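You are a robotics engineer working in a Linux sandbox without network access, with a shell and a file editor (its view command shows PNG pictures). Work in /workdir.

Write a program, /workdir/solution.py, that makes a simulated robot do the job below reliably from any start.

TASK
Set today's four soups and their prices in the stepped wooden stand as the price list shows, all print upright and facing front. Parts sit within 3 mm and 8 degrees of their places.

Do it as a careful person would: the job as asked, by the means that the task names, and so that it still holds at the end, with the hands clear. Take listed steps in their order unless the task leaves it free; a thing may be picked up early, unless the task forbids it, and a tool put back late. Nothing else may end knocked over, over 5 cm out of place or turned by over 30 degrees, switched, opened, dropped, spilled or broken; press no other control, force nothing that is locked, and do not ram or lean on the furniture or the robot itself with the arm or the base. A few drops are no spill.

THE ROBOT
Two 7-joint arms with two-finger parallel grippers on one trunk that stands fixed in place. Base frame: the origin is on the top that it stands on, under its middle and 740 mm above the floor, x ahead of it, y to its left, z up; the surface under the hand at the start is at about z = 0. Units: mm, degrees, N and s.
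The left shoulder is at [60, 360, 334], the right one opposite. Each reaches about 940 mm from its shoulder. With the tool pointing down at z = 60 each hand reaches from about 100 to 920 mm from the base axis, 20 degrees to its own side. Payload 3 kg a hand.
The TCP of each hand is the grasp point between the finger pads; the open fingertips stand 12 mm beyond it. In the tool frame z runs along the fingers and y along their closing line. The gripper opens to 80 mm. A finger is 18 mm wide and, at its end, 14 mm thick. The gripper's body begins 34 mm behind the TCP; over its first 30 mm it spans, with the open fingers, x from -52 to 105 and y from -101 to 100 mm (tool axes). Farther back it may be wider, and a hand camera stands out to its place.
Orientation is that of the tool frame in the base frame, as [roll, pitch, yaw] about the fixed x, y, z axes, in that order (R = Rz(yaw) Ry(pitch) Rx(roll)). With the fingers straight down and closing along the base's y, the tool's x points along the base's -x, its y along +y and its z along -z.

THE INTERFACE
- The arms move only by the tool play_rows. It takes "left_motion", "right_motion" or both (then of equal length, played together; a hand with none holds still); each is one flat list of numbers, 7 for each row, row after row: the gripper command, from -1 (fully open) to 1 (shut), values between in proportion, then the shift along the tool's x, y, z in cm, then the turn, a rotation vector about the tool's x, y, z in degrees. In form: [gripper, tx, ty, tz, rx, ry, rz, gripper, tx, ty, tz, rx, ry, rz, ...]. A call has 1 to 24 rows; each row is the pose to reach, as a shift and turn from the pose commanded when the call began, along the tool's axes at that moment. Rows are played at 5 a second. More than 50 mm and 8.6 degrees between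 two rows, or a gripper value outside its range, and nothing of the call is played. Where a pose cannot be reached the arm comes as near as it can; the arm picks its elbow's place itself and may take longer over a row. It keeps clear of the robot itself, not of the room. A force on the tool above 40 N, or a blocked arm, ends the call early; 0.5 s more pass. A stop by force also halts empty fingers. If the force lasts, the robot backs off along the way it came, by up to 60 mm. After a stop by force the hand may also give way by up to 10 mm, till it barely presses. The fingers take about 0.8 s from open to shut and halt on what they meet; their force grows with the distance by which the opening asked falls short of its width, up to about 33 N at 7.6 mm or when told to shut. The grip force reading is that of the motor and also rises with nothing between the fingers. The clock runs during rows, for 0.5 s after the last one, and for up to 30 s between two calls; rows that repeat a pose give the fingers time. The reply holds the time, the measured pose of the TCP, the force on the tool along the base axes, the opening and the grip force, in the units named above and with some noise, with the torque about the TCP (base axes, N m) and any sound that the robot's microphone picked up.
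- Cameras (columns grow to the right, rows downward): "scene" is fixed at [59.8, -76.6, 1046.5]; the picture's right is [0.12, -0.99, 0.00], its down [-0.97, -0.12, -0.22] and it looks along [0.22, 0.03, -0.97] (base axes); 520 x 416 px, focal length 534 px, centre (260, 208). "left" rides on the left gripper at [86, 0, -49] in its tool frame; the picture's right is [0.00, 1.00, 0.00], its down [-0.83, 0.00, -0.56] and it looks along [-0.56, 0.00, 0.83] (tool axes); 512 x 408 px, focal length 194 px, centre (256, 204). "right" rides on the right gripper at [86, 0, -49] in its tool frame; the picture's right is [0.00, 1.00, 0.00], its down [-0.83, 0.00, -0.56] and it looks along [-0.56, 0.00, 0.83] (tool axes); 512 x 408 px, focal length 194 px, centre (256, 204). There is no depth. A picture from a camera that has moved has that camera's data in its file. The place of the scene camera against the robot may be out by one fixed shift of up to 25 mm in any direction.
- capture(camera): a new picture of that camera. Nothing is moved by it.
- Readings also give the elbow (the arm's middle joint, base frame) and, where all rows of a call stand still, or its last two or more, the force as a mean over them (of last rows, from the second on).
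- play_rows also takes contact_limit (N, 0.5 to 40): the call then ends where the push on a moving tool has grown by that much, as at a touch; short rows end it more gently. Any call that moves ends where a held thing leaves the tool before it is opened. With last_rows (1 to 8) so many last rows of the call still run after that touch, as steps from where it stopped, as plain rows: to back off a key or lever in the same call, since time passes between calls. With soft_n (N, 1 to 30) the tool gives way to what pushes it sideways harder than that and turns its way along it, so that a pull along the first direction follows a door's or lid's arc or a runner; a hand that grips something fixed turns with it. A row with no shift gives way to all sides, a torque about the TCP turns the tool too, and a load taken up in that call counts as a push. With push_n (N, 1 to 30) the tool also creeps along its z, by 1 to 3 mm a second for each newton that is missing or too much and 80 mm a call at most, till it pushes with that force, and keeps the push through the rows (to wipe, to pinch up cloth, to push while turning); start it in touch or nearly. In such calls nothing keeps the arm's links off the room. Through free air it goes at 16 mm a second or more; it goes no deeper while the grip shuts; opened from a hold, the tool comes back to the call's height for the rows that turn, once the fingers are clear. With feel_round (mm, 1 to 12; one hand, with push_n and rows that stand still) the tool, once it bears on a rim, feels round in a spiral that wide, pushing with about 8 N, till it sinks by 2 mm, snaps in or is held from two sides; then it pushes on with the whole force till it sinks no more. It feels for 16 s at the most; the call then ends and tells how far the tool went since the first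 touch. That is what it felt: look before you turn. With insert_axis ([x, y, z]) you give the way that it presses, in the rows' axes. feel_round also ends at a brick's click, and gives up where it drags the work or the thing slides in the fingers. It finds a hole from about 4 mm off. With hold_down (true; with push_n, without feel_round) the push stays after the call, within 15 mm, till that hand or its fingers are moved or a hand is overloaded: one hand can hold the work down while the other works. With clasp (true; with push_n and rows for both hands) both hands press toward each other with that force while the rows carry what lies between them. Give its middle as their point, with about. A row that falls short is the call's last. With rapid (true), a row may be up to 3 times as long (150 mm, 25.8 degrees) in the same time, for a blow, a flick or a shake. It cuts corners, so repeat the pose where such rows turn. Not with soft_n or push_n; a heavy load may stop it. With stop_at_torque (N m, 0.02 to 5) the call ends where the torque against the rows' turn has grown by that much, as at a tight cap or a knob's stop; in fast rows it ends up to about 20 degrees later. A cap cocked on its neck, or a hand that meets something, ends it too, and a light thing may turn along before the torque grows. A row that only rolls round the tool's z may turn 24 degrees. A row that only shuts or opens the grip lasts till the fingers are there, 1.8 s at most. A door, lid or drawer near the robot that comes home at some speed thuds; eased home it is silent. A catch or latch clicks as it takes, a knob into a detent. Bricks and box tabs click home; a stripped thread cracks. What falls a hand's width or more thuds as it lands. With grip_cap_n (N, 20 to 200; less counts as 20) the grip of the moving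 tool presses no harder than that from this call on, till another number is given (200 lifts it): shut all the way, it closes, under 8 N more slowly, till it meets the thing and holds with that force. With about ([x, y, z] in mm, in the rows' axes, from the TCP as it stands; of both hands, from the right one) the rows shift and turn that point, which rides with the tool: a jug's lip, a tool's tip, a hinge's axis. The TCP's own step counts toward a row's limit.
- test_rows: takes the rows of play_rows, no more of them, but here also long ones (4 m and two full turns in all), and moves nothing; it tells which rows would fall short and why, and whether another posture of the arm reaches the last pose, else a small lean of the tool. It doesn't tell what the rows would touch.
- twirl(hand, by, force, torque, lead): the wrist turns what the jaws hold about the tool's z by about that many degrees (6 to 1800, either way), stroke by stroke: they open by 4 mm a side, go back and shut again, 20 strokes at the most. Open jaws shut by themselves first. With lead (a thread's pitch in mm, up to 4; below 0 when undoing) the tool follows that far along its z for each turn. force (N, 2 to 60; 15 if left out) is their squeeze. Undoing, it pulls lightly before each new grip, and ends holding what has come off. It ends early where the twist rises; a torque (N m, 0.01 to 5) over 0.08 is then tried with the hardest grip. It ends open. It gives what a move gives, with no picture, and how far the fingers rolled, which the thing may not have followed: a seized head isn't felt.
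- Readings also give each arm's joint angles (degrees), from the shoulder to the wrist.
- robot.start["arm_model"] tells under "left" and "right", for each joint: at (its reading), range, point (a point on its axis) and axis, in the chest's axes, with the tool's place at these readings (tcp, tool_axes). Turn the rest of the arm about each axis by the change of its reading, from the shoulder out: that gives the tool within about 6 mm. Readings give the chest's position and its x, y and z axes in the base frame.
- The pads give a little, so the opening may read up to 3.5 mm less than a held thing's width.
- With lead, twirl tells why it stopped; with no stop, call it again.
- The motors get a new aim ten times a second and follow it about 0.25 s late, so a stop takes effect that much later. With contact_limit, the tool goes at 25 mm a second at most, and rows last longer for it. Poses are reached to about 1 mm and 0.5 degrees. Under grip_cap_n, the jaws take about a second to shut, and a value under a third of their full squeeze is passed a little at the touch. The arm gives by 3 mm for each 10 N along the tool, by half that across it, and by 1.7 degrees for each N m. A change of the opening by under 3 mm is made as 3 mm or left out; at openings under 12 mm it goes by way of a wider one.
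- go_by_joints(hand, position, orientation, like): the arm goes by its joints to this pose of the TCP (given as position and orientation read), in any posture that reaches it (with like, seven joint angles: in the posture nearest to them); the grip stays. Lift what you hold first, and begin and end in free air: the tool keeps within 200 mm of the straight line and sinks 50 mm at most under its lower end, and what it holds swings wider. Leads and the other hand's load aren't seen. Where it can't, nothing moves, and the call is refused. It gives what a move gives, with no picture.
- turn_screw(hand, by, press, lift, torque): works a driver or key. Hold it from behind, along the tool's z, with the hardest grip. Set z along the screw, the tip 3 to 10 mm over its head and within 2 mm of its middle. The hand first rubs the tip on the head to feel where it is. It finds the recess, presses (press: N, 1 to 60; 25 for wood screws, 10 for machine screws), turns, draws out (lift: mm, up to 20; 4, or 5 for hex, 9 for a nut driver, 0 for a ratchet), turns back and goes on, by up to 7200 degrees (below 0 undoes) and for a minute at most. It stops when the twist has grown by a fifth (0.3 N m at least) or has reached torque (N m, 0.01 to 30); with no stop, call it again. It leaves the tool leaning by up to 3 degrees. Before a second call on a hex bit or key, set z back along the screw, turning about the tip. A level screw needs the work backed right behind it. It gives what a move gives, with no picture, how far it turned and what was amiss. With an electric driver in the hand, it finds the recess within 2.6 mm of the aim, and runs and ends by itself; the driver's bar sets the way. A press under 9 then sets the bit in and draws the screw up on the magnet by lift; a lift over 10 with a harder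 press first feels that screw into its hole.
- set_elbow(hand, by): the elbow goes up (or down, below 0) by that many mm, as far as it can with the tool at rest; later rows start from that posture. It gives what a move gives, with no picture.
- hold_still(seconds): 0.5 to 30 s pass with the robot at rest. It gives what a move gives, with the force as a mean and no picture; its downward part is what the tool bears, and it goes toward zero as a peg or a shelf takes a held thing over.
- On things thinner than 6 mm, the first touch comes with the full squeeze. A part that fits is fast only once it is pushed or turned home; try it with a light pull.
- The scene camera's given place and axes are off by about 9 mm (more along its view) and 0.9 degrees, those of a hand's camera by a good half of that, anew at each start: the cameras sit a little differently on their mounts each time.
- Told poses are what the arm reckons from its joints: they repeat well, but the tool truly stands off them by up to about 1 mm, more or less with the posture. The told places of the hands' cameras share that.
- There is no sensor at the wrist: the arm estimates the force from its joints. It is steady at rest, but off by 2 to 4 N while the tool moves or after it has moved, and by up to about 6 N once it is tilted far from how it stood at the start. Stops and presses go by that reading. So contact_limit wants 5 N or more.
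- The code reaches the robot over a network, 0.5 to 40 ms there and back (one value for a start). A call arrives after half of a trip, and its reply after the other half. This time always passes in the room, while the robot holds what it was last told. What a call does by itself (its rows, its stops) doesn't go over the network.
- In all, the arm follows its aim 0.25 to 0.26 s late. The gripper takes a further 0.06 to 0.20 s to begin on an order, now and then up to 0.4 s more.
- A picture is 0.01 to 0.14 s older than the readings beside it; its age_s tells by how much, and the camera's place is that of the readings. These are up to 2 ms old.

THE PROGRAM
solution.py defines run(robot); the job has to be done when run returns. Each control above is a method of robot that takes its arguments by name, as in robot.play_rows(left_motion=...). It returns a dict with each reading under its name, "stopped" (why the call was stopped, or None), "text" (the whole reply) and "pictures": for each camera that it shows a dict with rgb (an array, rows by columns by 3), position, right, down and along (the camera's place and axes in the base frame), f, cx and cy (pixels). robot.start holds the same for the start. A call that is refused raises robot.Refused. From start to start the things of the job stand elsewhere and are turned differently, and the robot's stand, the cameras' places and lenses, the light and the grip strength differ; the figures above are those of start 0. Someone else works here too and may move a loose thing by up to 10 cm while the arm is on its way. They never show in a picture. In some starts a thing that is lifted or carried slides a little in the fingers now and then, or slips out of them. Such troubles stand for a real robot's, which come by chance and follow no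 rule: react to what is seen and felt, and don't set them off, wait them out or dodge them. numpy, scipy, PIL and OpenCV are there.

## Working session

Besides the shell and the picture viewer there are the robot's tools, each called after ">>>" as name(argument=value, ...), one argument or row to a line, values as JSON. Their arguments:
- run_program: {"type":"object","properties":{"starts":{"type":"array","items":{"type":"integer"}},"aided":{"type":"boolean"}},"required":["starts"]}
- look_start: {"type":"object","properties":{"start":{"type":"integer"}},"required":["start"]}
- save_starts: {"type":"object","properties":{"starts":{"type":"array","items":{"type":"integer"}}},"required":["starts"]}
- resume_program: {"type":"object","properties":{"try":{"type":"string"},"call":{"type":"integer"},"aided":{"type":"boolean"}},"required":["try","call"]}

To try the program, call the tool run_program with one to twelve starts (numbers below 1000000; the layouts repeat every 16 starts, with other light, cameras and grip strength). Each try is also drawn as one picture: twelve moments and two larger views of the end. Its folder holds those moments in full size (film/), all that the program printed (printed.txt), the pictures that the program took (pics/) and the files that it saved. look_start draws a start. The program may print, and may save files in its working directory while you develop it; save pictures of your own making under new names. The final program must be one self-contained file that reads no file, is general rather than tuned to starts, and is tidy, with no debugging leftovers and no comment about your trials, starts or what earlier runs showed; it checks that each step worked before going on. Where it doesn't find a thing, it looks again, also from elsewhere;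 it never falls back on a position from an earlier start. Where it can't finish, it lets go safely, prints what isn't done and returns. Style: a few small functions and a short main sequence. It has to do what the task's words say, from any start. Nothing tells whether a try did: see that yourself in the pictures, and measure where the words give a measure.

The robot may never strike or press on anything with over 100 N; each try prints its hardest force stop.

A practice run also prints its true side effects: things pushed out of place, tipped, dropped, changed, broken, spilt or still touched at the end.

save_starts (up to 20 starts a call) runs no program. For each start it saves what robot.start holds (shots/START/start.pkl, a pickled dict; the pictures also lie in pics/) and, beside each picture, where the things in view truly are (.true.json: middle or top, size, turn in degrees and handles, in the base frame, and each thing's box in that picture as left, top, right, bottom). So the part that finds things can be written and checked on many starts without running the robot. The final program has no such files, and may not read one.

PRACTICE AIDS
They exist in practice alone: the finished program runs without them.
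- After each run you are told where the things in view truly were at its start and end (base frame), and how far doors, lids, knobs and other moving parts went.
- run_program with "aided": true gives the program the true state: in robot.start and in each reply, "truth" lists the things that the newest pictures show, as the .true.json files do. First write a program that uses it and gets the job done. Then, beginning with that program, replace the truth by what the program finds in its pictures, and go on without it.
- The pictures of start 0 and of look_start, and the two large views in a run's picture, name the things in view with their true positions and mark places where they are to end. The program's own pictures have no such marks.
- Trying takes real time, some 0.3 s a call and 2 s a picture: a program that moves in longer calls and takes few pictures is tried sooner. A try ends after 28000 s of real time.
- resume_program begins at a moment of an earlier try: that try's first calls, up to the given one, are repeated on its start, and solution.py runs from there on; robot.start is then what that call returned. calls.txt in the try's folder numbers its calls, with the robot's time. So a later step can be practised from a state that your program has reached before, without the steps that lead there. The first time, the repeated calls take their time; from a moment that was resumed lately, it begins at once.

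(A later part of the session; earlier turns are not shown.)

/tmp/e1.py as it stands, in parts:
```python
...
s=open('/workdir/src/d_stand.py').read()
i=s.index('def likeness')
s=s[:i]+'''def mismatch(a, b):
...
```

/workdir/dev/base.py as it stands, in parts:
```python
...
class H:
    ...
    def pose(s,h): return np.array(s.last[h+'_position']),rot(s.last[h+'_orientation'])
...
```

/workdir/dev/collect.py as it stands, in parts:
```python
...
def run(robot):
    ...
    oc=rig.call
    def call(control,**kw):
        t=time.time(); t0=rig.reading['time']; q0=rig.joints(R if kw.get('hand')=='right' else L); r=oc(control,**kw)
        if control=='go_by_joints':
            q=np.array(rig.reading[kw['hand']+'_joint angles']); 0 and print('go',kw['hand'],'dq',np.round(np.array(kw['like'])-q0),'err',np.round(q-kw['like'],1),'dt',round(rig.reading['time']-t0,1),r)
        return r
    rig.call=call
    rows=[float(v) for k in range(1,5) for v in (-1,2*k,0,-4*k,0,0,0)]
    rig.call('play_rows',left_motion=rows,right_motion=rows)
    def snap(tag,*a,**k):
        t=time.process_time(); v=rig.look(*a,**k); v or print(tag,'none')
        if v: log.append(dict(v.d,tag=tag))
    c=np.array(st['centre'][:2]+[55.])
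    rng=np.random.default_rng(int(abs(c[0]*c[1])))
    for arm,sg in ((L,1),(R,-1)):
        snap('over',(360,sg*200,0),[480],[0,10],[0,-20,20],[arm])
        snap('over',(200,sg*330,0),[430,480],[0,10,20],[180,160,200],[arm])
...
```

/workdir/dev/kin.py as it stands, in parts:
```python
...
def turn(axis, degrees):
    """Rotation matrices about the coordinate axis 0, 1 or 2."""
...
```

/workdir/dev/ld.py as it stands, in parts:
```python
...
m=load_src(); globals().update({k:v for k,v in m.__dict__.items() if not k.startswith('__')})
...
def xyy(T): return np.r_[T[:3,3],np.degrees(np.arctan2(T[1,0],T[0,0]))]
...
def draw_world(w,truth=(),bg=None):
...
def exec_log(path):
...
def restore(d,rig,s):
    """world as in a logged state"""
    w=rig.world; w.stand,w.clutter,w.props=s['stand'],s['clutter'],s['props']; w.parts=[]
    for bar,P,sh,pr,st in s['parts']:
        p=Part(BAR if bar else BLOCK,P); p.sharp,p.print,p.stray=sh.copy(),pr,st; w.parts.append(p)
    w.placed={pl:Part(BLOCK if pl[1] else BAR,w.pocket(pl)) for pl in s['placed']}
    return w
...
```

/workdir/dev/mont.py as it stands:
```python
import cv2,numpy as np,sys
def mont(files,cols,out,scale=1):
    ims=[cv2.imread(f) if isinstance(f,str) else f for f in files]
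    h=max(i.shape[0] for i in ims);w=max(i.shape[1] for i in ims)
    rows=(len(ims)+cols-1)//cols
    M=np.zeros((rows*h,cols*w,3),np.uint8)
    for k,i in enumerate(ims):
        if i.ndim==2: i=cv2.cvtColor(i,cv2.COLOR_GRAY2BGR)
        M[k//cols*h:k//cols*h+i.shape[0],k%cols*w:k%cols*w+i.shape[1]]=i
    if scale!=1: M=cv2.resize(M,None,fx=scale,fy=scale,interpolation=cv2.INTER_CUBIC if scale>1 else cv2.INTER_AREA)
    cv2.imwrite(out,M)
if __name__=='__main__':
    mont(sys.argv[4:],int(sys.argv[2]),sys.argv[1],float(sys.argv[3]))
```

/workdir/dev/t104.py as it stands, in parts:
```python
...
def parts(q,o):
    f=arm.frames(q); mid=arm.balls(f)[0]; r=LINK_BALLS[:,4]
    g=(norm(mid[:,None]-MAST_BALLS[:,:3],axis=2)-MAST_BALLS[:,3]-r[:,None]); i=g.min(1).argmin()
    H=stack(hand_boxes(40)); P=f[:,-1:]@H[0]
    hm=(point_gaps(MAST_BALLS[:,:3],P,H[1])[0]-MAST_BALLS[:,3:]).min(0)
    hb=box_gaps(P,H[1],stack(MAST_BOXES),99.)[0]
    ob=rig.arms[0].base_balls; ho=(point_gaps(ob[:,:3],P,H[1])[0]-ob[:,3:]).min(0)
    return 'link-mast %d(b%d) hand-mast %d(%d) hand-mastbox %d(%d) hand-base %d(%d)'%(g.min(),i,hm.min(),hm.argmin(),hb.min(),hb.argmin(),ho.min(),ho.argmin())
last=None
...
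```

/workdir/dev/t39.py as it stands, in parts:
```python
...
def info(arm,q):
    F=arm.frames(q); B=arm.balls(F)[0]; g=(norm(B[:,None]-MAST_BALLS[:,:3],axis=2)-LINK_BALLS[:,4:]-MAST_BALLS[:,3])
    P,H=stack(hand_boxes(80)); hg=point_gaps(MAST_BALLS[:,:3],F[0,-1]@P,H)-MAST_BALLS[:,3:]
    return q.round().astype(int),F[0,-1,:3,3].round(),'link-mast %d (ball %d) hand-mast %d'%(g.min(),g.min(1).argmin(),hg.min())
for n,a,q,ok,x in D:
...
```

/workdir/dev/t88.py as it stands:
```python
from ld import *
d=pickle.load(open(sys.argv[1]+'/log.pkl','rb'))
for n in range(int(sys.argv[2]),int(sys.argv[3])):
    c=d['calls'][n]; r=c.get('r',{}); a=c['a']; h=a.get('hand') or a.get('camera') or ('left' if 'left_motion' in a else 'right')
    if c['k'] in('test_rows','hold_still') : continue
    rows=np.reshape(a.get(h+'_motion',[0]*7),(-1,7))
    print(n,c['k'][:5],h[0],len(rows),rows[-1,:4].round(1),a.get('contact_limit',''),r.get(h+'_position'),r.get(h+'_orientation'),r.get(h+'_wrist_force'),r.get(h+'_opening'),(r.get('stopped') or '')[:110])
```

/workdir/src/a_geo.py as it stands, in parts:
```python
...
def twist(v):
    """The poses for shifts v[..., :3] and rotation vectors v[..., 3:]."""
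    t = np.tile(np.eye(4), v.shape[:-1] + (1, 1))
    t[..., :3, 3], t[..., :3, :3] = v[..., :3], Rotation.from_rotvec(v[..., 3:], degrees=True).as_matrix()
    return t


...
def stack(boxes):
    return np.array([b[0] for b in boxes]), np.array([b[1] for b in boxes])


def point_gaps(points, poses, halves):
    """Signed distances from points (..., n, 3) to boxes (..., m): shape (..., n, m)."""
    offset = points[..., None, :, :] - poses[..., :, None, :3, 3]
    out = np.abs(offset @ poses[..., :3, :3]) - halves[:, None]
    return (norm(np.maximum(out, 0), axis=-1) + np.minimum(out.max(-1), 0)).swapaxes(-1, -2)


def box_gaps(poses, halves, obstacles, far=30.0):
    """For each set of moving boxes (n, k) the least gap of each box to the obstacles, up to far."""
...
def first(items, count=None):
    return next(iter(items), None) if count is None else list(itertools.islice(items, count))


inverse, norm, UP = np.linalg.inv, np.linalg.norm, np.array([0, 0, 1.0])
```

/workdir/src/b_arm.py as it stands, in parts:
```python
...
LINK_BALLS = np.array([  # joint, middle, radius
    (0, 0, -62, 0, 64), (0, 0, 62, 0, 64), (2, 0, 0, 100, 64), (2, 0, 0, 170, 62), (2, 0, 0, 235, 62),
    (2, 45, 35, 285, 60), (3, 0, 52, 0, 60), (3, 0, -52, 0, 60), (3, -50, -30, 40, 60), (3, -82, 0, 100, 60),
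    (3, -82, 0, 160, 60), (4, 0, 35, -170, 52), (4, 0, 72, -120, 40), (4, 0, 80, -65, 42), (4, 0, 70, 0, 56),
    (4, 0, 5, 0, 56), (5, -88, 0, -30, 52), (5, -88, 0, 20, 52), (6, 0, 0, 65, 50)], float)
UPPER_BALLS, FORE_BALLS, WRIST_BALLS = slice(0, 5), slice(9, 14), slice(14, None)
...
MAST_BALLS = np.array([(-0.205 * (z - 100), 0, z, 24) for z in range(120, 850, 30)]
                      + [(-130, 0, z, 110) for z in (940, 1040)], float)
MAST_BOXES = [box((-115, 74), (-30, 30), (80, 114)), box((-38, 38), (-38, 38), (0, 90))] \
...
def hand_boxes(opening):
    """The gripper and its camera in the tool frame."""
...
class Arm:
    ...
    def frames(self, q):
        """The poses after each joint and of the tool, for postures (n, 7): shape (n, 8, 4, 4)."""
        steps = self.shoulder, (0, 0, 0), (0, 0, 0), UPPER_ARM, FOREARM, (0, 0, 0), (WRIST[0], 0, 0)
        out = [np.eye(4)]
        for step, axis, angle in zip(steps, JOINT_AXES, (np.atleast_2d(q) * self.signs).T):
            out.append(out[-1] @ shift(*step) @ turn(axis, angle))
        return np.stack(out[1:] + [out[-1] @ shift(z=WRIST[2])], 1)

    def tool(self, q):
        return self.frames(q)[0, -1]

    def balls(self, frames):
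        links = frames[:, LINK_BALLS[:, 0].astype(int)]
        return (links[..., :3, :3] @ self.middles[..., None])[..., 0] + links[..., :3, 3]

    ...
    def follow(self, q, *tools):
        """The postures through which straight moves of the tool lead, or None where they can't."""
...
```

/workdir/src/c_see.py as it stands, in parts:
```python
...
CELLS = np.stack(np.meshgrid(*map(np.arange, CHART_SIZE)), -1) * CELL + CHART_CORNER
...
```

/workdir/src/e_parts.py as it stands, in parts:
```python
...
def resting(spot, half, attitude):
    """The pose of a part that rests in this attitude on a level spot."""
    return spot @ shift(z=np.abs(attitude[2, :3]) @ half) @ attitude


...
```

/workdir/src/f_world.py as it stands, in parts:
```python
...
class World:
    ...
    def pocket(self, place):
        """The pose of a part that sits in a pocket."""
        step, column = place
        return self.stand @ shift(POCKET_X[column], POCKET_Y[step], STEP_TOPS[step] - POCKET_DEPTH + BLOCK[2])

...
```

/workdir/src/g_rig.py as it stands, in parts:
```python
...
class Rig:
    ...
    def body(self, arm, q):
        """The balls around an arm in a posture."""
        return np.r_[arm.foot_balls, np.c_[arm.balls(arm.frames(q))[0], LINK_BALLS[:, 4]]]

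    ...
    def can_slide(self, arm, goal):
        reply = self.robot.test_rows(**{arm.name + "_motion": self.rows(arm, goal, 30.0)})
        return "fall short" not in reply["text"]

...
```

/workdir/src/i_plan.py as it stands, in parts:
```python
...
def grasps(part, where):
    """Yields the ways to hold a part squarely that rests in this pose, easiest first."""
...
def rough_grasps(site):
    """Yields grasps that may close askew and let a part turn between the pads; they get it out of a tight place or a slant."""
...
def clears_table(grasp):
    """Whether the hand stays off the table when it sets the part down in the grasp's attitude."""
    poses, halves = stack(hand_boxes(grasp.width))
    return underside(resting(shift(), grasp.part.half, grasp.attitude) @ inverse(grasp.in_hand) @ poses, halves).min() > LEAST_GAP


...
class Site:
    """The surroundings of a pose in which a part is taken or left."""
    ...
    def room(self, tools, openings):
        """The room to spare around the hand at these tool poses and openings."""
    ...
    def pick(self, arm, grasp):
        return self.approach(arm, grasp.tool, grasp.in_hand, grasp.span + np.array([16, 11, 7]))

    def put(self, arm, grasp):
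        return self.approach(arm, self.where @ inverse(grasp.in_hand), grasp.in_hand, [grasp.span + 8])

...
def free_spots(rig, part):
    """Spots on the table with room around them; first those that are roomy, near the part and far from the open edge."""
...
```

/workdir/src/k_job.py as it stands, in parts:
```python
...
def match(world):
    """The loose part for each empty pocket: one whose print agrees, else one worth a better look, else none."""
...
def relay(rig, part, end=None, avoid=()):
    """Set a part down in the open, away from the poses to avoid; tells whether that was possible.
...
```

```bash
cd /workdir/dev; cat > t130.py <<'E'
from ld import *
d,rig,w,view=exec_log('/workdir/runs/034_start137')
small=dict(d); small['shots']=[]; pickle.dump(small,open('/workdir/dev/s137.pkl','wb'))
for n,c in enumerate(d['calls']):
    if c['k']=='test_rows' and 'fall short' in c['r']['text']:
        h='left' if 'left_motion' in c['a'] else 'right'
        print(n,h,np.reshape(c['a'][h+'_motion'],(-1,7))[-1].round(1),len(c['a'][h+'_motion'])//7,c['q'][h=='left'].round(),c['r']['text'][:330].replace('\n',' | '))
E
timeout 200 python t130.py; ls -la s137.pkl; timeout 200 python t88.py ../runs/034_start137 1220 1246 | cut -c1-260
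```

```text
236 right [-0.2  4.4  1.6  8.6 -0.1  0.1  0. ] 4 [ 42.  29.  39. 125.   2.   9. -64.] right hand would fall short: row 3, 4 (row 3: the arm would meet the robot's body; short by 5.0 mm and 0.0 degrees; no clear posture reaches the last pose from here; it does with the tool turned by [1.0, 13.0, 7.0] degrees about the base axes)
243 right [-0.2  3.4  1.7  9.1  0.1 -0.2  0.1] 4 [ 52.  26.  28. 122.   0.  15. -61.] right hand would fall short: row 3, 4 (row 3: the arm would meet the robot's body; short by 14.0 mm and 0.0 degrees; no clear posture reaches the last pose from here; it does with the tool turned by [0.0, 14.0, 5.0] degrees about the base axes)
253 right [-0.3 -1.1  0.   2.5 -0.   0.2 -0.1] 1 [ 34.  48.  43. 120.   4.   7.  56.] right hand would fall short: row 1 (row 1: the arm would meet the robot's body; short by 19.0 mm and 0.0 degrees; no clear posture reaches the last pose from here; it does with the tool turned by [10.0, 11.0, 1.0] degrees about the base axes)
1094 right [-0.2  4.3  1.8  8.6 -0.3 -0.2 -0. ] 4 [ 43.  28.  37. 125.   1.   9. -61.] right hand would fall short: row 3, 4 (row 3: the arm would meet the robot's body; short by 5.0 mm and 0.0 degrees; no clear posture reaches the last pose from here; it does with the tool turned by [1.0, 13.0, 7.0] degrees about the base axes)
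1101 right [-0.2  5.1  1.6  8.2  0.1  0.1  0.2] 4 [ 34.  33.  47. 124.   2.   8. -68.] right hand would fall short: row 4 (row 4: the arm would meet the robot's body; short by 23.0 mm and 0.0 degrees; no clear posture reaches the last pose from here; it does with the tool turned by [1.0, 13.0, 7.0] degrees about the base axes)
1108 right [-0.2  3.1  1.5  9.1 -0.4  0.  -0.1] 4 [ 54.  26.  26. 122.   2.  17. -61.] right hand would fall short: row 3, 4 (row 3: the arm would meet the robot's body; short by 15.0 mm and 0.0 degrees; no clear posture reaches the last pose from here; it does with the tool turned by [0.0, 14.0, 5.0] degrees about the base axes)
1117 right [-0.4 -4.  -4.3  7.9  0.3 -0.1 -0. ] 4 [ 24.  38.  55. 124.   8.  13.  62.] right hand would fall short: row 1, 2, 3, 4 (row 1: the arm would meet the robot's body; short by 8.0 mm and 0.0 degrees; no clear posture reaches the last pose from here; it does with the tool turned by [11.0, 10.0, 0.0] degrees about the base axes)
1150 right [-0.3  4.8  2.4  8.1  0.1  0.3 -0.1] 4 [ 40.  32.  40. 126.  -2.   1. -64.] right hand would fall short: row 3, 4 (row 3: the arm would meet the robot's body; short by 11.0 mm and 0.0 degrees; no clear posture reaches the last pose from here; it does with the tool turned by [0.0, 13.0, 8.0] degrees about the base axes)
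-rw-r--r-- 1 agent agent 4747964 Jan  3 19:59 s137.pkl
1221 play_ l 9 [ 0.2 -5.6 -0.   8. ] 8.0 [198.0, -62.7, 62.3] [-179.9, -35.1, -110.3] [-2.4, 2.7, 1.8] 32.0 
1223 play_ l 10 [ 0.2 -1.5  0.   2.3] 8.0 [196.7, -62.6, 34.6] [-179.9, -35.1, -110.8] [-0.2, 0.8, -0.1] 32.0 
1224 play_ l 2 [1. 0. 0. 0.]  [196.7, -62.6, 34.7] [-179.9, -35.1, -110.8] [-0.1, 0.8, 0.1] 16.0 
1225 play_ l 1 [ 1.   1.6 -0.1 -2.2] 20.0 [197.2, -63.2, 62.3] [179.6, -34.7, -110.6] [-1.8, 1.7, 0.6] 16.0 
1226 play_ l 7 [ 1.   5.5  0.  -8.1]  [198.5, -62.9, 160.2] [179.9, -35.2, -110.2] [-0.3, 1.0, -1.6] 16.0 
1227 go_by l 1 [0 0 0 0]  [562.7, -7.5, 462.2] [-154.4, 6.8, -154.2] [-1.4, 0.9, 0.4] 16.0 
1228 go_by l 1 [0 0 0 0]  [232.2, 358.7, 974.3] [-179.9, 55.7, -179.9] [-0.4, 2.8, 2.5] 16.0 
1229 go_by l 1 [0 0 0 0]  [380.7, 376.2, 799.9] [157.6, 18.0, 120.9] [-0.4, -0.8, 0.8] 16.0 
1230 go_by l 1 [0 0 0 0]  [435.4, 331.2, 583.4] [179.9, -4.0, 62.9] [-2.0, 1.8, 0.4] 16.0 
1231 go_by l 1 [0 0 0 0]  [378.2, 289.8, 376.2] [-159.4, 19.2, -0.9] [-0.1, 0.8, 3.7] 16.0 
1232 go_by l 1 [0 0 0 0]  [249.8, 313.7, 230.0] [161.7, 51.8, -86.6] [0.8, -0.4, 1.3] 16.0 
1234 play_ l 5 [ 1.  -0.2  4.6  1.8] 8.0 [199.7, 314.3, 228.8] [161.0, 51.6, -86.7] [-0.5, 0.5, 2.2] 16.0 
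1236 play_ l 8 [ 1.   7.1 -1.8  5.3] 8.0 [199.7, 313.6, 139.3] [161.6, 51.6, -86.2] [-0.5, 1.4, 0.6] 16.0 
1238 play_ l 10 [ 1.   2.2 -0.   1.7] 8.0 [195.6, 312.5, 112.0] [161.6, 51.6, -86.2] [0.5, 1.3, 0.6] 16.0 
1239 play_ l 12 [ 1.   7.6  9.5 -7. ] 8.0 [134.2, 185.1, 111.9] [161.4, 52.1, -86.5] [0.5, 1.1, 2.4] 16.0 
1240 play_ l 12 [ 1.  -7.6 -9.6  7. ] 8.0 [195.8, 311.4, 111.1] [161.6, 51.4, -86.6] [-0.6, -0.7, 0.0] 16.0 
1241 play_ l 2 [ 1.  -2.3  0.1 -1.6]  [200.5, 314.4, 138.8] [161.3, 51.7, -86.7] [-1.9, 0.5, 1.5] 16.0 
1242 play_ l 7 [ 1.  -7.1  1.9 -5.3]  [199.8, 314.2, 229.9] [161.3, 51.7, -86.8] [-0.9, 1.0, 2.6] 16.0 
1243 go_by l 1 [0 0 0 0]  [274.7, 263.5, 264.8] [-141.4, 5.4, 16.0] [-0.6, -0.3, 1.4] 16.0 
1244 go_by l 1 [0 0 0 0]  [346.3, 208.5, 288.1] [-179.8, -29.7, 98.5] [-2.2, 1.0, 1.4] 16.0 
1245 go_by l 1 [0 0 0 0]  [414.6, 143.6, 291.8] [157.7, 2.4, 177.7] [0.8, 1.0, 0.1] 16.0 
```

```bash
cd /workdir/dev; sed -n 80,120p ld.py; mkdir -p s137; mv s137.pkl s137/log.pkl; cat > t131.py <<'E'
from ld import *
d,rig,w,view=exec_log('/workdir/dev/s137')
R,L=rig.arms
def report(arm,q,other_q,opening):
    other=rig.other(arm); fr=arm.frames(q); T=fr[0,-1]; P,H=stack(hand_boxes(opening)); P=T@P
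    def hb(balls): 
        g=(point_gaps(balls[:,:3],P[None],H)-balls[:,3:])[0]; i=np.unravel_index(g.argmin(),g.shape); return round(g.min()),int(i[1]),int(balls[i[0],2])
    def lb(balls):
        g=norm(arm.balls(fr)[0][:,None]-balls[:,:3],axis=2)-LINK_BALLS[:,4:5]-balls[:,3]; i=np.unravel_index(g.argmin(),g.shape); return round(g.min()),int(i[0]),int(balls[i[1],2])
    print('  hand-base',hb(other.base_balls),'hand-body',hb(rig.body(other,other_q)),'hand-mast',hb(MAST_BALLS),'link-base',lb(other.base_balls),'link-body',lb(rig.body(other,other_q)),'link-mast',lb(MAST_BALLS),
      'link-mastbox',round((point_gaps(arm.balls(fr),*stack(MAST_BOXES))-LINK_BALLS[:,4:5]).min()),'hand-fore',round((point_gaps(arm.balls(fr)[:,FORE_BALLS],P[None],H)-LINK_BALLS[FORE_BALLS,4:5]).min()),'hand-foot',box_gaps(P[None],H,stack(other.foot_boxes)).min().round(),q.round(),T[:3,3].round(),T[:3,2].round(2))
for n,c in enumerate(d['calls']):
    if c['k']=='test_rows' and 'right_motion' in c['a'] and ('fall short' in c['r']['text'] or n in(251,206,208,1124,1126)):
        rows=np.reshape(c['a']['right_motion'],(-1,7)); q=c['q'][0]; T=R.tool(q); print(n,c['r']['text'][:100])
        for row in rows[-2:]:
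            p=R.follow(q,T@twist(np.r_[row[1:4]*10,row[4:]]))
            if p is not None: report(R,p[-1],c['q'][1],round((1-row[0])*40))
E
timeout 200 python t131.py | cut -c1-330
```

```text
        for p in v.project(pts):
            q=(p+0.5-(x0,y0))*z-0.5
            if abs(q).max()<5000: cv2.circle(im,tuple(np.int32(q*16)),16,c,-1,cv2.LINE_AA,4)
    return im
def restore(d,rig,s):
    """world as in a logged state"""
    w=rig.world; w.stand,w.clutter,w.props=s['stand'],s['clutter'],s['props']; w.parts=[]
    for bar,P,sh,pr,st in s['parts']:
        p=Part(BAR if bar else BLOCK,P); p.sharp,p.print,p.stray=sh.copy(),pr,st; w.parts.append(p)
    w.placed={pl:Part(BLOCK if pl[1] else BAR,w.pocket(pl)) for pl in s['placed']}
    return w
m.note=lambda *a:None
206 every row is in reach
  hand-base (45, 9, 210) hand-body (79, 9, 193) hand-mast (97, 9, 180) link-base (90, 17, 240) link-body (63, 16, 333) link-mast (52, 14, 240) link-mastbox 91 hand-fore 86 hand-foot 30.0 [  72.   22.    4.  134.  -41.   26. -137.] [183. 133.  66.] [ 0.27 -0.01 -0.96]
  hand-base (20, 9, 210) hand-body (54, 9, 193) hand-mast (119, 9, 180) link-base (66, 17, 240) link-body (42, 16, 333) link-mast (57, 14, 240) link-mastbox 86 hand-fore 87 hand-foot 30.0 [  73.   26.    5.  129.  -40.   28. -138.] [183. 158.  60.] [ 0.27 -0.01 -0.96]
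208 every row is in reach
  hand-base (24, 9, 180) hand-body (57, 9, 128) hand-mast (116, 9, 150) link-base (67, 16, 240) link-body (56, 16, 333) link-mast (60, 14, 210) link-mastbox 63 hand-fore 86 hand-foot 30.0 [  73.   30.    3.  128.  -43.   25. -136.] [189. 154.  33.] [ 0.27 -0.01 -0.96]
236 right hand would fall short: row 3, 4 (row 3: the arm would meet the robot's body; short by 5.0 mm a
  hand-base (5, 6, 150) hand-body (37, 6, 128) hand-mast (163, 5, 150) link-base (48, 18, 210) link-body (74, 17, 333) link-mast (96, 14, 240) link-mastbox 111 hand-fore 68 hand-foot 30.0 [ 47.  39.  32. 123.  -0.   2. -64.] [154. 272.  87.] [-0.19  0.44 -0.88]
  hand-base (5, 6, 120) hand-body (35, 6, 128) hand-mast (159, 5, 120) link-base (48, 18, 180) link-body (82, 18, 193) link-mast (93, 14, 210) link-mastbox 94 hand-fore 68 hand-foot 30.0 [ 49.  42.  31. 121.  -1.  -0. -65.] [154. 272.  62.] [-0.19  0.44 -0.88]
243 right hand would fall short: row 3, 4 (row 3: the arm would meet the robot's body; short by 14.0 mm 
  hand-base (5, 6, 150) hand-body (35, 6, 128) hand-mast (167, 5, 150) link-base (39, 18, 210) link-body (61, 17, 333) link-mast (100, 14, 240) link-mastbox 121 hand-fore 70 hand-foot 30.0 [ 56.  36.  23. 121.  -3.   8. -60.] [160. 268.  81.] [-0.13  0.36 -0.93]
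  hand-base (5, 6, 120) hand-body (35, 6, 128) hand-mast (163, 5, 120) link-base (39, 18, 180) link-body (68, 16, 333) link-mast (96, 14, 210) link-mastbox 101 hand-fore 69 hand-foot 30.0 [ 57.  39.  22. 120.  -3.   5. -60.] [160. 268.  56.] [-0.13  0.36 -0.92]
251 every row is in reach
  hand-base (5, 4, 150) hand-body (37, 1, 63) hand-mast (173, 9, 120) link-base (73, 18, 210) link-body (74, 14, 333) link-mast (132, 14, 240) link-mastbox 129 hand-fore 80 hand-foot 30.0 [ 32.  45.  46. 121.   4.   9.  58.] [160. 263.  83.] [-0.37  0.42 -0.83]
  hand-base (5, 4, 150) hand-body (33, 1, 63) hand-mast (169, 9, 120) link-base (73, 18, 180) link-body (81, 14, 333) link-mast (130, 14, 210) link-mastbox 113 hand-fore 80 hand-foot 30.0 [ 34.  49.  44. 120.   3.   7.  57.] [160. 262.  59.] [-0.37  0.42 -0.83]
253 right hand would fall short: row 1 (row 1: the arm would meet the robot's body; short by 19.0 mm and
  hand-base (3, 4, 120) hand-body (30, 1, 63) hand-mast (177, 9, 120) link-base (66, 18, 150) link-body (81, 14, 333) link-mast (135, 14, 210) link-mastbox 106 hand-fore 80 hand-foot 21.0 [ 37.  52.  41. 116.   4.   6.  56.] [161. 274.  34.] [-0.37  0.42 -0.83]
1094 right hand would fall short: row 3, 4 (row 3: the arm would meet the robot's body; short by 5.0 mm a
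  hand-base (5, 6, 150) hand-body (37, 6, 128) hand-mast (161, 5, 150) link-base (47, 18, 210) link-body (72, 17, 333) link-mast (94, 14, 240) link-mastbox 110 hand-fore 68 hand-foot 30.0 [ 49.  38.  31. 123.  -2.   2. -62.] [154. 271.  86.] [-0.18  0.44 -0.88]
  hand-base (5, 6, 120) hand-body (35, 6, 128) hand-mast (158, 5, 120) link-base (47, 18, 180) link-body (81, 18, 193) link-mast (90, 14, 210) link-mastbox 93 hand-fore 68 hand-foot 30.0 [ 50.  41.  29. 121.  -2.  -1. -62.] [154. 271.  62.] [-0.18  0.44 -0.88]
1101 right hand would fall short: row 4 (row 4: the arm would meet the robot's body; short by 23.0 mm and
  hand-base (4, 6, 150) hand-body (38, 6, 128) hand-mast (166, 5, 150) link-base (51, 18, 210) link-body (74, 14, 333) link-mast (102, 14, 240) link-mastbox 112 hand-fore 67 hand-foot 30.0 [ 40.  42.  39. 122.  -0.   1. -70.] [150. 276.  91.] [-0.26  0.48 -0.84]
  hand-base (5, 6, 120) hand-body (34, 6, 128) hand-mast (163, 5, 120) link-base (51, 18, 180) link-body (82, 14, 333) link-mast (99, 14, 210) link-mastbox 95 hand-fore 67 hand-foot 30.0 [ 42.  45.  37. 121.  -1.  -1. -70.] [150. 276.  66.] [-0.26  0.48 -0.84]
1108 right hand would fall short: row 3, 4 (row 3: the arm would meet the robot's body; short by 15.0 mm 
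  hand-base (4, 6, 150) hand-body (34, 6, 128) hand-mast (170, 5, 150) link-base (37, 18, 210) link-body (58, 16, 333) link-mast (104, 13, 300) link-mastbox 127 hand-fore 70 hand-foot 30.0 [ 57.  35.  22. 120.  -1.  10. -61.] [160. 268.  80.] [-0.13  0.33 -0.93]
  hand-base (4, 6, 120) hand-body (35, 6, 128) hand-mast (166, 5, 120) link-base (37, 18, 180) link-body (64, 16, 333) link-mast (102, 14, 210) link-mastbox 109 hand-fore 70 hand-foot 30.0 [ 58.  39.  21. 119.  -2.   8. -61.] [160. 268.  55.] [-0.13  0.33 -0.94]
1117 right hand would fall short: row 1, 2, 3, 4 (row 1: the arm would meet the robot's body; short by 8.
  hand-base (8, 1, 90) hand-body (35, 1, 63) hand-mast (168, 9, 120) link-base (75, 18, 210) link-body (76, 14, 333) link-mast (130, 14, 240) link-mastbox 123 hand-fore 79 hand-foot 30.0 [ 30.  47.  48. 122.   5.   7.  60.] [155. 263.  83.] [-0.39  0.45 -0.81]
  hand-base (8, 4, 150) hand-body (31, 1, 63) hand-mast (165, 9, 120) link-base (74, 18, 180) link-body (83, 14, 333) link-mast (127, 14, 210) link-mastbox 108 hand-fore 79 hand-foot 30.0 [ 32.  50.  46. 121.   4.   5.  59.] [156. 263.  59.] [-0.39  0.45 -0.81]
1124 every row is in reach
  hand-base (18, 4, 120) hand-body (49, 4, 128) hand-mast (112, 4, 120) link-base (85, 18, 210) link-body (95, 14, 333) link-mast (125, 14, 270) link-mastbox 134 hand-fore 65 hand-foot 30.0 [ 23.  45.  53. 127.   1.  24.  86.] [117. 200.  80.] [-0.54  0.2  -0.82]
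  hand-base (18, 4, 90) hand-body (46, 4, 63) hand-mast (114, 5, 120) link-base (85, 18, 180) link-body (100, 14, 333) link-mast (121, 14, 240) link-mastbox 116 hand-fore 65 hand-foot 30.0 [ 26.  48.  50. 126.   0.  22.  85.] [117. 200.  55.] [-0.54  0.2  -0.82]
1126 every row is in reach
  hand-base (18, 4, 60) hand-body (41, 4, 63) hand-mast (116, 5, 120) link-base (84, 18, 150) link-body (109, 14, 333) link-mast (116, 14, 210) link-mastbox 99 hand-fore 66 hand-foot 30.0 [ 27.  52.  47. 124.  -2.  20.  85.] [117. 200.  28.] [-0.54  0.2  -0.82]
1150 right hand would fall short: row 3, 4 (row 3: the arm would meet the robot's body; short by 11.0 mm 
  hand-base (4, 6, 150) hand-body (35, 6, 128) hand-mast (154, 5, 120) link-base (51, 18, 210) link-body (83, 17, 333) link-mast (80, 14, 210) link-mastbox 87 hand-fore 66 hand-foot 30.0 [ 47.  41.  33. 124.  -4.  -6. -65.] [149. 273.  80.] [-0.18  0.52 -0.84]
  hand-base (4, 6, 120) hand-body (34, 6, 128) hand-mast (151, 5, 120) link-base (51, 18, 180) link-body (86, 18, 193) link-mast (77, 14, 180) link-mastbox 71 hand-fore 65 hand-foot 30.0 [ 48.  44.  31. 122.  -4.  -8. -65.] [149. 273.  55.] [-0.18  0.52 -0.84]
```

```bash
cd /workdir/dev; cat > t132.py <<'E'
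from ld import *
d,rig,w,view=exec_log('/workdir/dev/s137')
S=[s for s in d['states'] if s['kind']=='survey']
w=restore(d,rig,S[6]); p=[p for p in w.parts if norm(p.pose[:2,3]-(154,282))<10][0]; print(xyy(p.pose),xyy(w.stand))
for extra in (0,5,10,15,20):
    for a in rig.arms: a.base_balls[:,3]=96+extra
    site=Site(rig,p,p.pose); t0=time.time()
    G=list(rough_grasps(site))
    moves=first(site.moves(Site.pick,G),8)
    print(extra,len(G),[(mv.arm.name[0],round(mv.cost),mv.grasp.tool[:3,2].round(2).tolist(),round(mv.grasp.span)) for mv in moves[:4]],round(time.time()-t0))
E
timeout 400 python t132.py | cut -c1-330; cat t127.py | head -70
```

```text
[153.95 282.4   18.    87.5 ] [362.14 206.98  -0.    90.15]
0 167 [('l', 487, [-0.0, 0.84, -0.55], 17), ('l', 503, [-0.01, 0.86, -0.51], 17), ('l', 502, [0.04, 0.84, -0.55], 16), ('l', 509, [0.03, 0.86, -0.52], 16)] 3
5 136 [('r', 559, [-0.17, 0.55, -0.82], 36), ('r', 578, [-0.2, 0.56, -0.81], 36), ('r', 597, [-0.14, 0.55, -0.83], 36), ('r', 579, [-0.15, 0.57, -0.81], 36)] 3
10 92 [('r', 656, [-0.2, 0.55, -0.81], 36), ('r', 653, [-0.2, 0.56, -0.8], 36), ('r', 665, [-0.19, 0.57, -0.8], 36), ('r', 664, [-0.16, 0.58, -0.8], 37)] 3
15 21 [] 5
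20 0 [] 3
# offline job with random drops, ideal perception:  t127.py seed layouts...
from ld import *
import signal
rig,get=worlds(); ops=[]; seed=int(sys.argv[1]); P=0.2
def drop(p,a,b):
    w=rig.world
    for k in range(3000):
        c=a+(b-a)*(rnd.uniform() if rnd.uniform()<0.3 else 0)+rnd.normal(0,25+k/10,2)
        att=[turn(0,90),turn(0,-90),turn(0,0),turn(0,180),turn(1,90)][rnd.choice(5,p=[.38,.38,.14,.08,.02] if p.bar else [.27,.27,.16,.1,.2])]
        T=resting(shift(*c)@turn(2,rnd.uniform(0,360)),p.half,att)
        s=Site(rig,p,T)
        if box_gaps((shift(z=5)@T)[None,None],p.half[None],stack(w.obstacles(p)[1:])).min()>0.5 and c[0]>0 and w.edges[1]+30<c[1] and point_gaps(s.bases[:,:3],T[None,None],p.half[None]).min()>100: break
    p.pose=T; p.sharp[:]=1; p.sharp[0]=p.upright; p.moves=0; w.parts.append(p); ops.append('DROP%s%s'%(c.round().astype(int),att_of(p))); raise Trouble('slip')
def att_of(p): return 'xyz'[abs(p.pose[2,:3]).argmax()]+'-'*int(p.pose[2,2]<-.9)
def take(rig,mv):
    p=mv.grasp.part; rig.world.forget(p); p.handled=True; ops.append('%s%d%s'%(mv.arm.name[0],mv.cost,'B'*int(p.bar)))
    if rnd.uniform()<P and not hasattr(mv,'end'): drop(p,p.pose[:2,3],mv.put.where[:2,3])
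    mv.arm.load=mv.grasp
def set_down(rig,arm,put):
    p=arm.load.part; arm.load=None; p.pose=shift(*rnd.normal(0,.7,2))@settled(p,put.where); p.pose=pose(p.pose[:3,3],(turn(2,rnd.normal(0,2))@p.pose)[:3,:3]); rig.world.parts.append(p); p.sharp[:]=1; p.sharp[0]=p.upright; p.moves+=1
    ops[-1]+='>%s%s'%(p.pose[:2,3].round().astype(int),att_of(p))
def insert(rig,arm,put,place):
    rig.world.placed[place]=arm.load.part; arm.load=None; ops[-1]+='>%d%d'%place
m.sweep_with=lambda rig,mv:ops.append('SWEEP')
m.take,m.set_down,m.insert=take,set_down,insert; m.look_around=lambda rig:None; m.mismatch=lambda a,b:0
m.print=lambda *a:str(a[1])!='slip' and ops.append('!'+str(a[1])[:22]); m.put_back_next=lambda rig:None
class Out(Exception): pass
def alarm(*a): raise Out()
for s in map(int,sys.argv[2:]):
    w=get(s); w.parts=[p for p in w.parts if p.pose[0,3]<640]; rnd=np.random.default_rng(s+100*seed); t0=time.time(); ops.clear()
    for a in rig.arms: a.load=None
    w.clutter=[(shift(*c[0][:2,3],26),np.r_[c[1][:2],26]) for c in w.clutter if c[0][0,3]>540]
    need=[p for p in w.parts if not (abs(xyy(p.pose)[3]+90)<6 and min(abs(p.pose[0,3]-x) for x in((335,285) if p.bar else (291,346,241,296)))<4)]
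    rnd.shuffle(need); M={}
    for place in sorted(w.wanted):
        c=[p for p in need if p.bar==(place[1]==0)]
        if c: need.remove(c[0]); M[place]=c[0]
    w.wanted={k:v for k,v in w.wanted.items() if k in M}
    m.match=lambda w:{k:v for k,v in M.items() if k not in w.placed}
    signal.signal(signal.SIGALRM,alarm); signal.alarm(500)
    try: ok=m.persevere(rig)
    except Out: ok='timeout'
    signal.alarm(0)
    print(s,seed,ok,'%.0fs'%(time.time()-t0),len(w.placed),'moves',sum(o[0] in 'lr' for o in ops),'drops',sum(o[0]=='D' for o in ops),'|',' '.join(ops),flush=True)
```

```bash
cd /workdir/dev; cat > t133.py <<'E'
from ld import *
d,rig,w,view=exec_log('/workdir/dev/s137')
S=[s for s in d['states'] if s['kind']=='survey']
w=restore(d,rig,S[6]); p=[p for p in w.parts if norm(p.pose[:2,3]-(154,282))<10][0]; print(xyy(p.pose),xyy(w.stand),p.sharp)
M=match(w); place=[k for k,v in M.items() if v is p][0]; print(place)
def tk(rig,mv): print('  take',mv.arm.name,round(mv.cost),mv.grasp.tool[:3,2].round(2),mv.grasp.tool[:3,0].round(2),mv.pick.posture.round(),len(mv.pick.way),xyy(mv.put.where))
m.take=tk; m.set_down=lambda *a:None
for seed in range(5):
    rig.random=np.random.default_rng(seed); t0=time.time()
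    site=Site(rig,p,p.pose); G=list(rough_grasps(site)); mv=list(site.moves(Site.pick,G))
    print(len(G),[(x.arm.name[0],round(x.cost)) for x in mv][:30])
    print(seed,relay(rig,p,w.pocket(place)),round(time.time()-t0))
E
timeout 500 python t133.py | cut -c1-430
```

```text
[153.95 282.4   18.    87.5 ] [362.14 206.98  -0.    90.15] [1.08 1.08 0.   0.99]
(2, 4)
167 [('l', 487), ('l', 503), ('l', 502), ('l', 509), ('r', 541), ('r', 494), ('r', 508), ('l', 649), ('r', 502), ('r', 497), ('r', 490), ('r', 520), ('r', 506), ('r', 506), ('r', 527), ('r', 490), ('r', 472), ('r', 497), ('r', 541), ('r', 548), ('r', 525), ('r', 519), ('r', 522), ('r', 558), ('r', 491), ('r', 569), ('r', 535), ('r', 541), ('r', 538), ('r', 555)]
0 False 19
168 [('l', 512), ('l', 501), ('l', 513), ('l', 570), ('r', 559), ('r', 472), ('r', 492), ('r', 465), ('r', 482), ('r', 480), ('r', 486), ('r', 475), ('r', 500), ('r', 512), ('r', 494), ('r', 474), ('r', 518), ('r', 533), ('r', 555), ('r', 508), ('r', 563), ('r', 547), ('r', 494), ('r', 488), ('r', 518), ('r', 500), ('r', 493), ('r', 524), ('r', 520), ('r', 524)]
1 False 17
189 [('l', 492), ('l', 501), ('l', 500), ('l', 497), ('l', 533), ('l', 540), ('l', 554), ('r', 477), ('r', 504), ('r', 492), ('r', 481), ('r', 490), ('r', 507), ('r', 487), ('r', 520), ('r', 523), ('r', 501), ('r', 504), ('r', 486), ('r', 514), ('r', 519), ('r', 489), ('r', 521), ('r', 492), ('r', 484), ('r', 489), ('r', 519), ('r', 487), ('r', 520), ('r', 502)]
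2 False 15
171 [('l', 486), ('l', 480), ('l', 472), ('l', 493), ('l', 485), ('r', 547), ('r', 550), ('r', 476), ('r', 473), ('r', 495), ('r', 485), ('r', 486), ('r', 478), ('r', 505), ('r', 491), ('r', 503), ('r', 489), ('r', 511), ('r', 499), ('r', 487), ('r', 502), ('r', 503), ('r', 550), ('r', 546), ('r', 484), ('r', 530), ('r', 480), ('r', 519), ('r', 541), ('r', 548)]
  take right 489 [-0.12  0.52 -0.84] [ 0.64 -0.61 -0.47] [ 39.  31.  37. 125.   2.   2. -66.] 4 [180.  128.   18.  -32.5]
3 True 15
175 [('l', 470), ('l', 533), ('r', 540), ('r', 544), ('r', 571), ('r', 552), ('r', 475), ('r', 478), ('r', 480), ('r', 477), ('r', 478), ('r', 480), ('r', 505), ('r', 479), ('r', 476), ('r', 521), ('r', 478), ('r', 526), ('r', 490), ('r', 514), ('r', 507), ('r', 502), ('r', 510), ('r', 481), ('r', 531), ('r', 542), ('r', 490), ('r', 503), ('r', 524), ('r', 487)]
  take right 475 [-0.15  0.52 -0.84] [ 0.65 -0.59 -0.48] [ 36.  32.  40. 125.  -0.   3. -66.] 4 [180.  128.   18.  -32.5]
4 True 15
```

```bash
cd /workdir/dev; cat > t134.py <<'E'
from ld import *
d,rig,w,view=exec_log('/workdir/dev/s137')
S=[s for s in d['states'] if s['kind']=='survey']
w=restore(d,rig,S[6]); p=[p for p in w.parts if norm(p.pose[:2,3]-(154,282))<10][0]
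end=w.pocket((2,4)); onward=first(Site(rig,p,end).moves(Site.put,grasps(p,end)),4); print([(o.arm.name,round(o.cost)) for o in onward])
site=Site(rig,p,p.pose); G=list(rough_grasps(site)); mv=first(site.moves(Site.pick,G),8)
for x in mv: print(x.arm.name,round(x.cost),x.grasp.attitude[2,:3],clears_table(x.grasp),x.grasp.span,x.grasp.tool[:3,3],x.grasp.tool[2,:3])
spots=free_spots(rig,p); print(len(spots))
for spot in spots[:12]:
    out=[]
    for x in mv:
        n=k=0
        for yaw in range(0,360,60):
            t=Site(rig,p,resting(spot@turn(2,yaw),p.half,x.grasp.attitude))
            if t.put(x.arm,x.grasp): n+=1; k+=any(t.put(o.arm,o.grasp) for o in onward)
        out.append((n,k,round(t.room((t.where@inverse(x.grasp.in_hand))[None],[x.grasp.span+8])[0],1)))
    print(spot[:2,3],out)
cv2.imwrite('o.png',draw_world(w,bg=np.ones(CELLS.shape[:2])))
E
timeout 500 python t134.py | cut -c1-330
```

```text
[('right', 39), ('right', 53), ('right', 80), ('right', 118)]
left 487 [-0. -0.  1.] True 17.103162114625658 [153.97 272.05  26.85] [ 0.84  0.   -0.55]
left 503 [0. 0. 1.] True 17.407174978028735 [154.11 271.99  27.93] [ 0.86 -0.   -0.51]
left 502 [-0. -0.  1.] True 16.07275789165682 [153.39 270.31  29.95] [ 0.84  0.   -0.55]
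left 509 [0. 0. 1.] True 16.235994808120424 [153.45 268.09  34.93] [ 0.86 -0.   -0.52]
right 541 [-0. -0.  1.] True 19.545206496783926 [154.52 266.77  29.31] [-0.56 -0.03 -0.83]
right 494 [0. 0. 1.] True 36.18385159610194 [157.01 272.99  30.36] [-0.47 -0.26 -0.84]
right 508 [0. 0. 1.] True 35.5782949278451 [156.77 274.16  31.96] [-0.46 -0.23 -0.86]
left 649 [-0.  0.  1.] True 18.404683445248804 [153.55 265.57  24.05] [ 0.71 -0.07 -0.7 ]
105
[180. 618.] [(0, 0, np.float64(-7.0)), (0, 0, np.float64(-8.8)), (0, 0, np.float64(-1.7)), (0, 0, np.float64(-4.3)), (0, 0, np.float64(4.3)), (0, 0, np.float64(6.6)), (0, 0, np.float64(9.0)), (0, 0, np.float64(1.2))]
[425. 478.] [(2, 0, np.float64(-23.0)), (1, 0, np.float64(-26.6)), (2, 0, np.float64(-24.9)), (2, 0, np.float64(-26.9)), (0, 0, np.float64(-23.7)), (0, 0, np.float64(-14.2)), (0, 0, np.float64(-11.6)), (2, 0, np.float64(-17.2))]
[425. 548.] [(1, 0, np.float64(-20.1)), (0, 0, np.float64(-22.0)), (1, 0, np.float64(-18.1)), (1, 0, np.float64(-17.4)), (0, 0, np.float64(-23.7)), (0, 0, np.float64(6.6)), (0, 0, np.float64(9.0)), (2, 0, np.float64(-13.4))]
[460. 513.] [(0, 0, np.float64(-6.1)), (0, 0, np.float64(-10.6)), (0, 0, np.float64(-2.9)), (0, 0, np.float64(-5.2)), (0, 0, np.float64(-16.7)), (0, 0, np.float64(-4.9)), (0, 0, np.float64(-1.5)), (4, 0, np.float64(8.8))]
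[425. 513.] [(1, 0, np.float64(-21.9)), (0, 0, np.float64(-23.4)), (1, 0, np.float64(-21.1)), (1, 0, np.float64(-20.1)), (0, 0, np.float64(-23.7)), (0, 0, np.float64(-8.5)), (0, 0, np.float64(-3.7)), (2, 0, np.float64(-17.2))]
[425. 583.] [(2, 0, np.float64(-10.5)), (2, 0, np.float64(-11.1)), (3, 0, np.float64(-8.8)), (3, 0, np.float64(-8.9)), (0, 0, np.float64(-17.3)), (0, 0, np.float64(6.6)), (0, 0, np.float64(9.0)), (4, 0, np.float64(-2.1))]
[460. 548.] [(1, 0, np.float64(3.4)), (1, 0, np.float64(-0.6)), (1, 0, np.float64(2.1)), (1, 0, np.float64(0.4)), (0, 0, np.float64(-16.7)), (0, 0, np.float64(6.6)), (0, 0, np.float64(9.0)), (3, 0, np.float64(8.8))]
[390. 618.] [(2, 0, np.float64(-4.1)), (1, 0, np.float64(-4.4)), (1, 0, np.float64(-4.5)), (2, 0, np.float64(-4.6)), (0, 0, np.float64(0.8)), (0, 0, np.float64(-24.0)), (0, 0, np.float64(-16.9)), (2, 0, np.float64(4.0))]
[460. 583.] [(3, 0, np.float64(3.4)), (2, 0, np.float64(-0.6)), (3, 0, np.float64(6.6)), (3, 0, np.float64(7.0)), (0, 0, np.float64(-15.6)), (0, 0, np.float64(6.6)), (0, 0, np.float64(9.0)), (4, 0, np.float64(9.0))]
[390. 583.] [(3, 0, np.float64(-4.0)), (2, 0, np.float64(-5.2)), (3, 0, np.float64(-1.9)), (3, 0, np.float64(0.8)), (0, 0, np.float64(4.3)), (0, 0, np.float64(-24.0)), (0, 0, np.float64(-16.9)), (4, 0, np.float64(4.4))]
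[425. 618.] [(2, 0, np.float64(3.4)), (1, 0, np.float64(-0.6)), (2, 0, np.float64(6.6)), (2, 0, np.float64(7.0)), (0, 0, np.float64(4.3)), (0, 0, np.float64(6.6)), (0, 0, np.float64(9.0)), (2, 0, np.float64(9.0))]
[495. 548.] [(1, 0, np.float64(6.2)), (1, 0, np.float64(2.8)), (1, 0, np.float64(9.0)), (1, 0, np.float64(8.6)), (0, 0, np.float64(4.3)), (0, 0, np.float64(6.6)), (0, 0, np.float64(9.0)), (1, 0, np.float64(9.0))]
```

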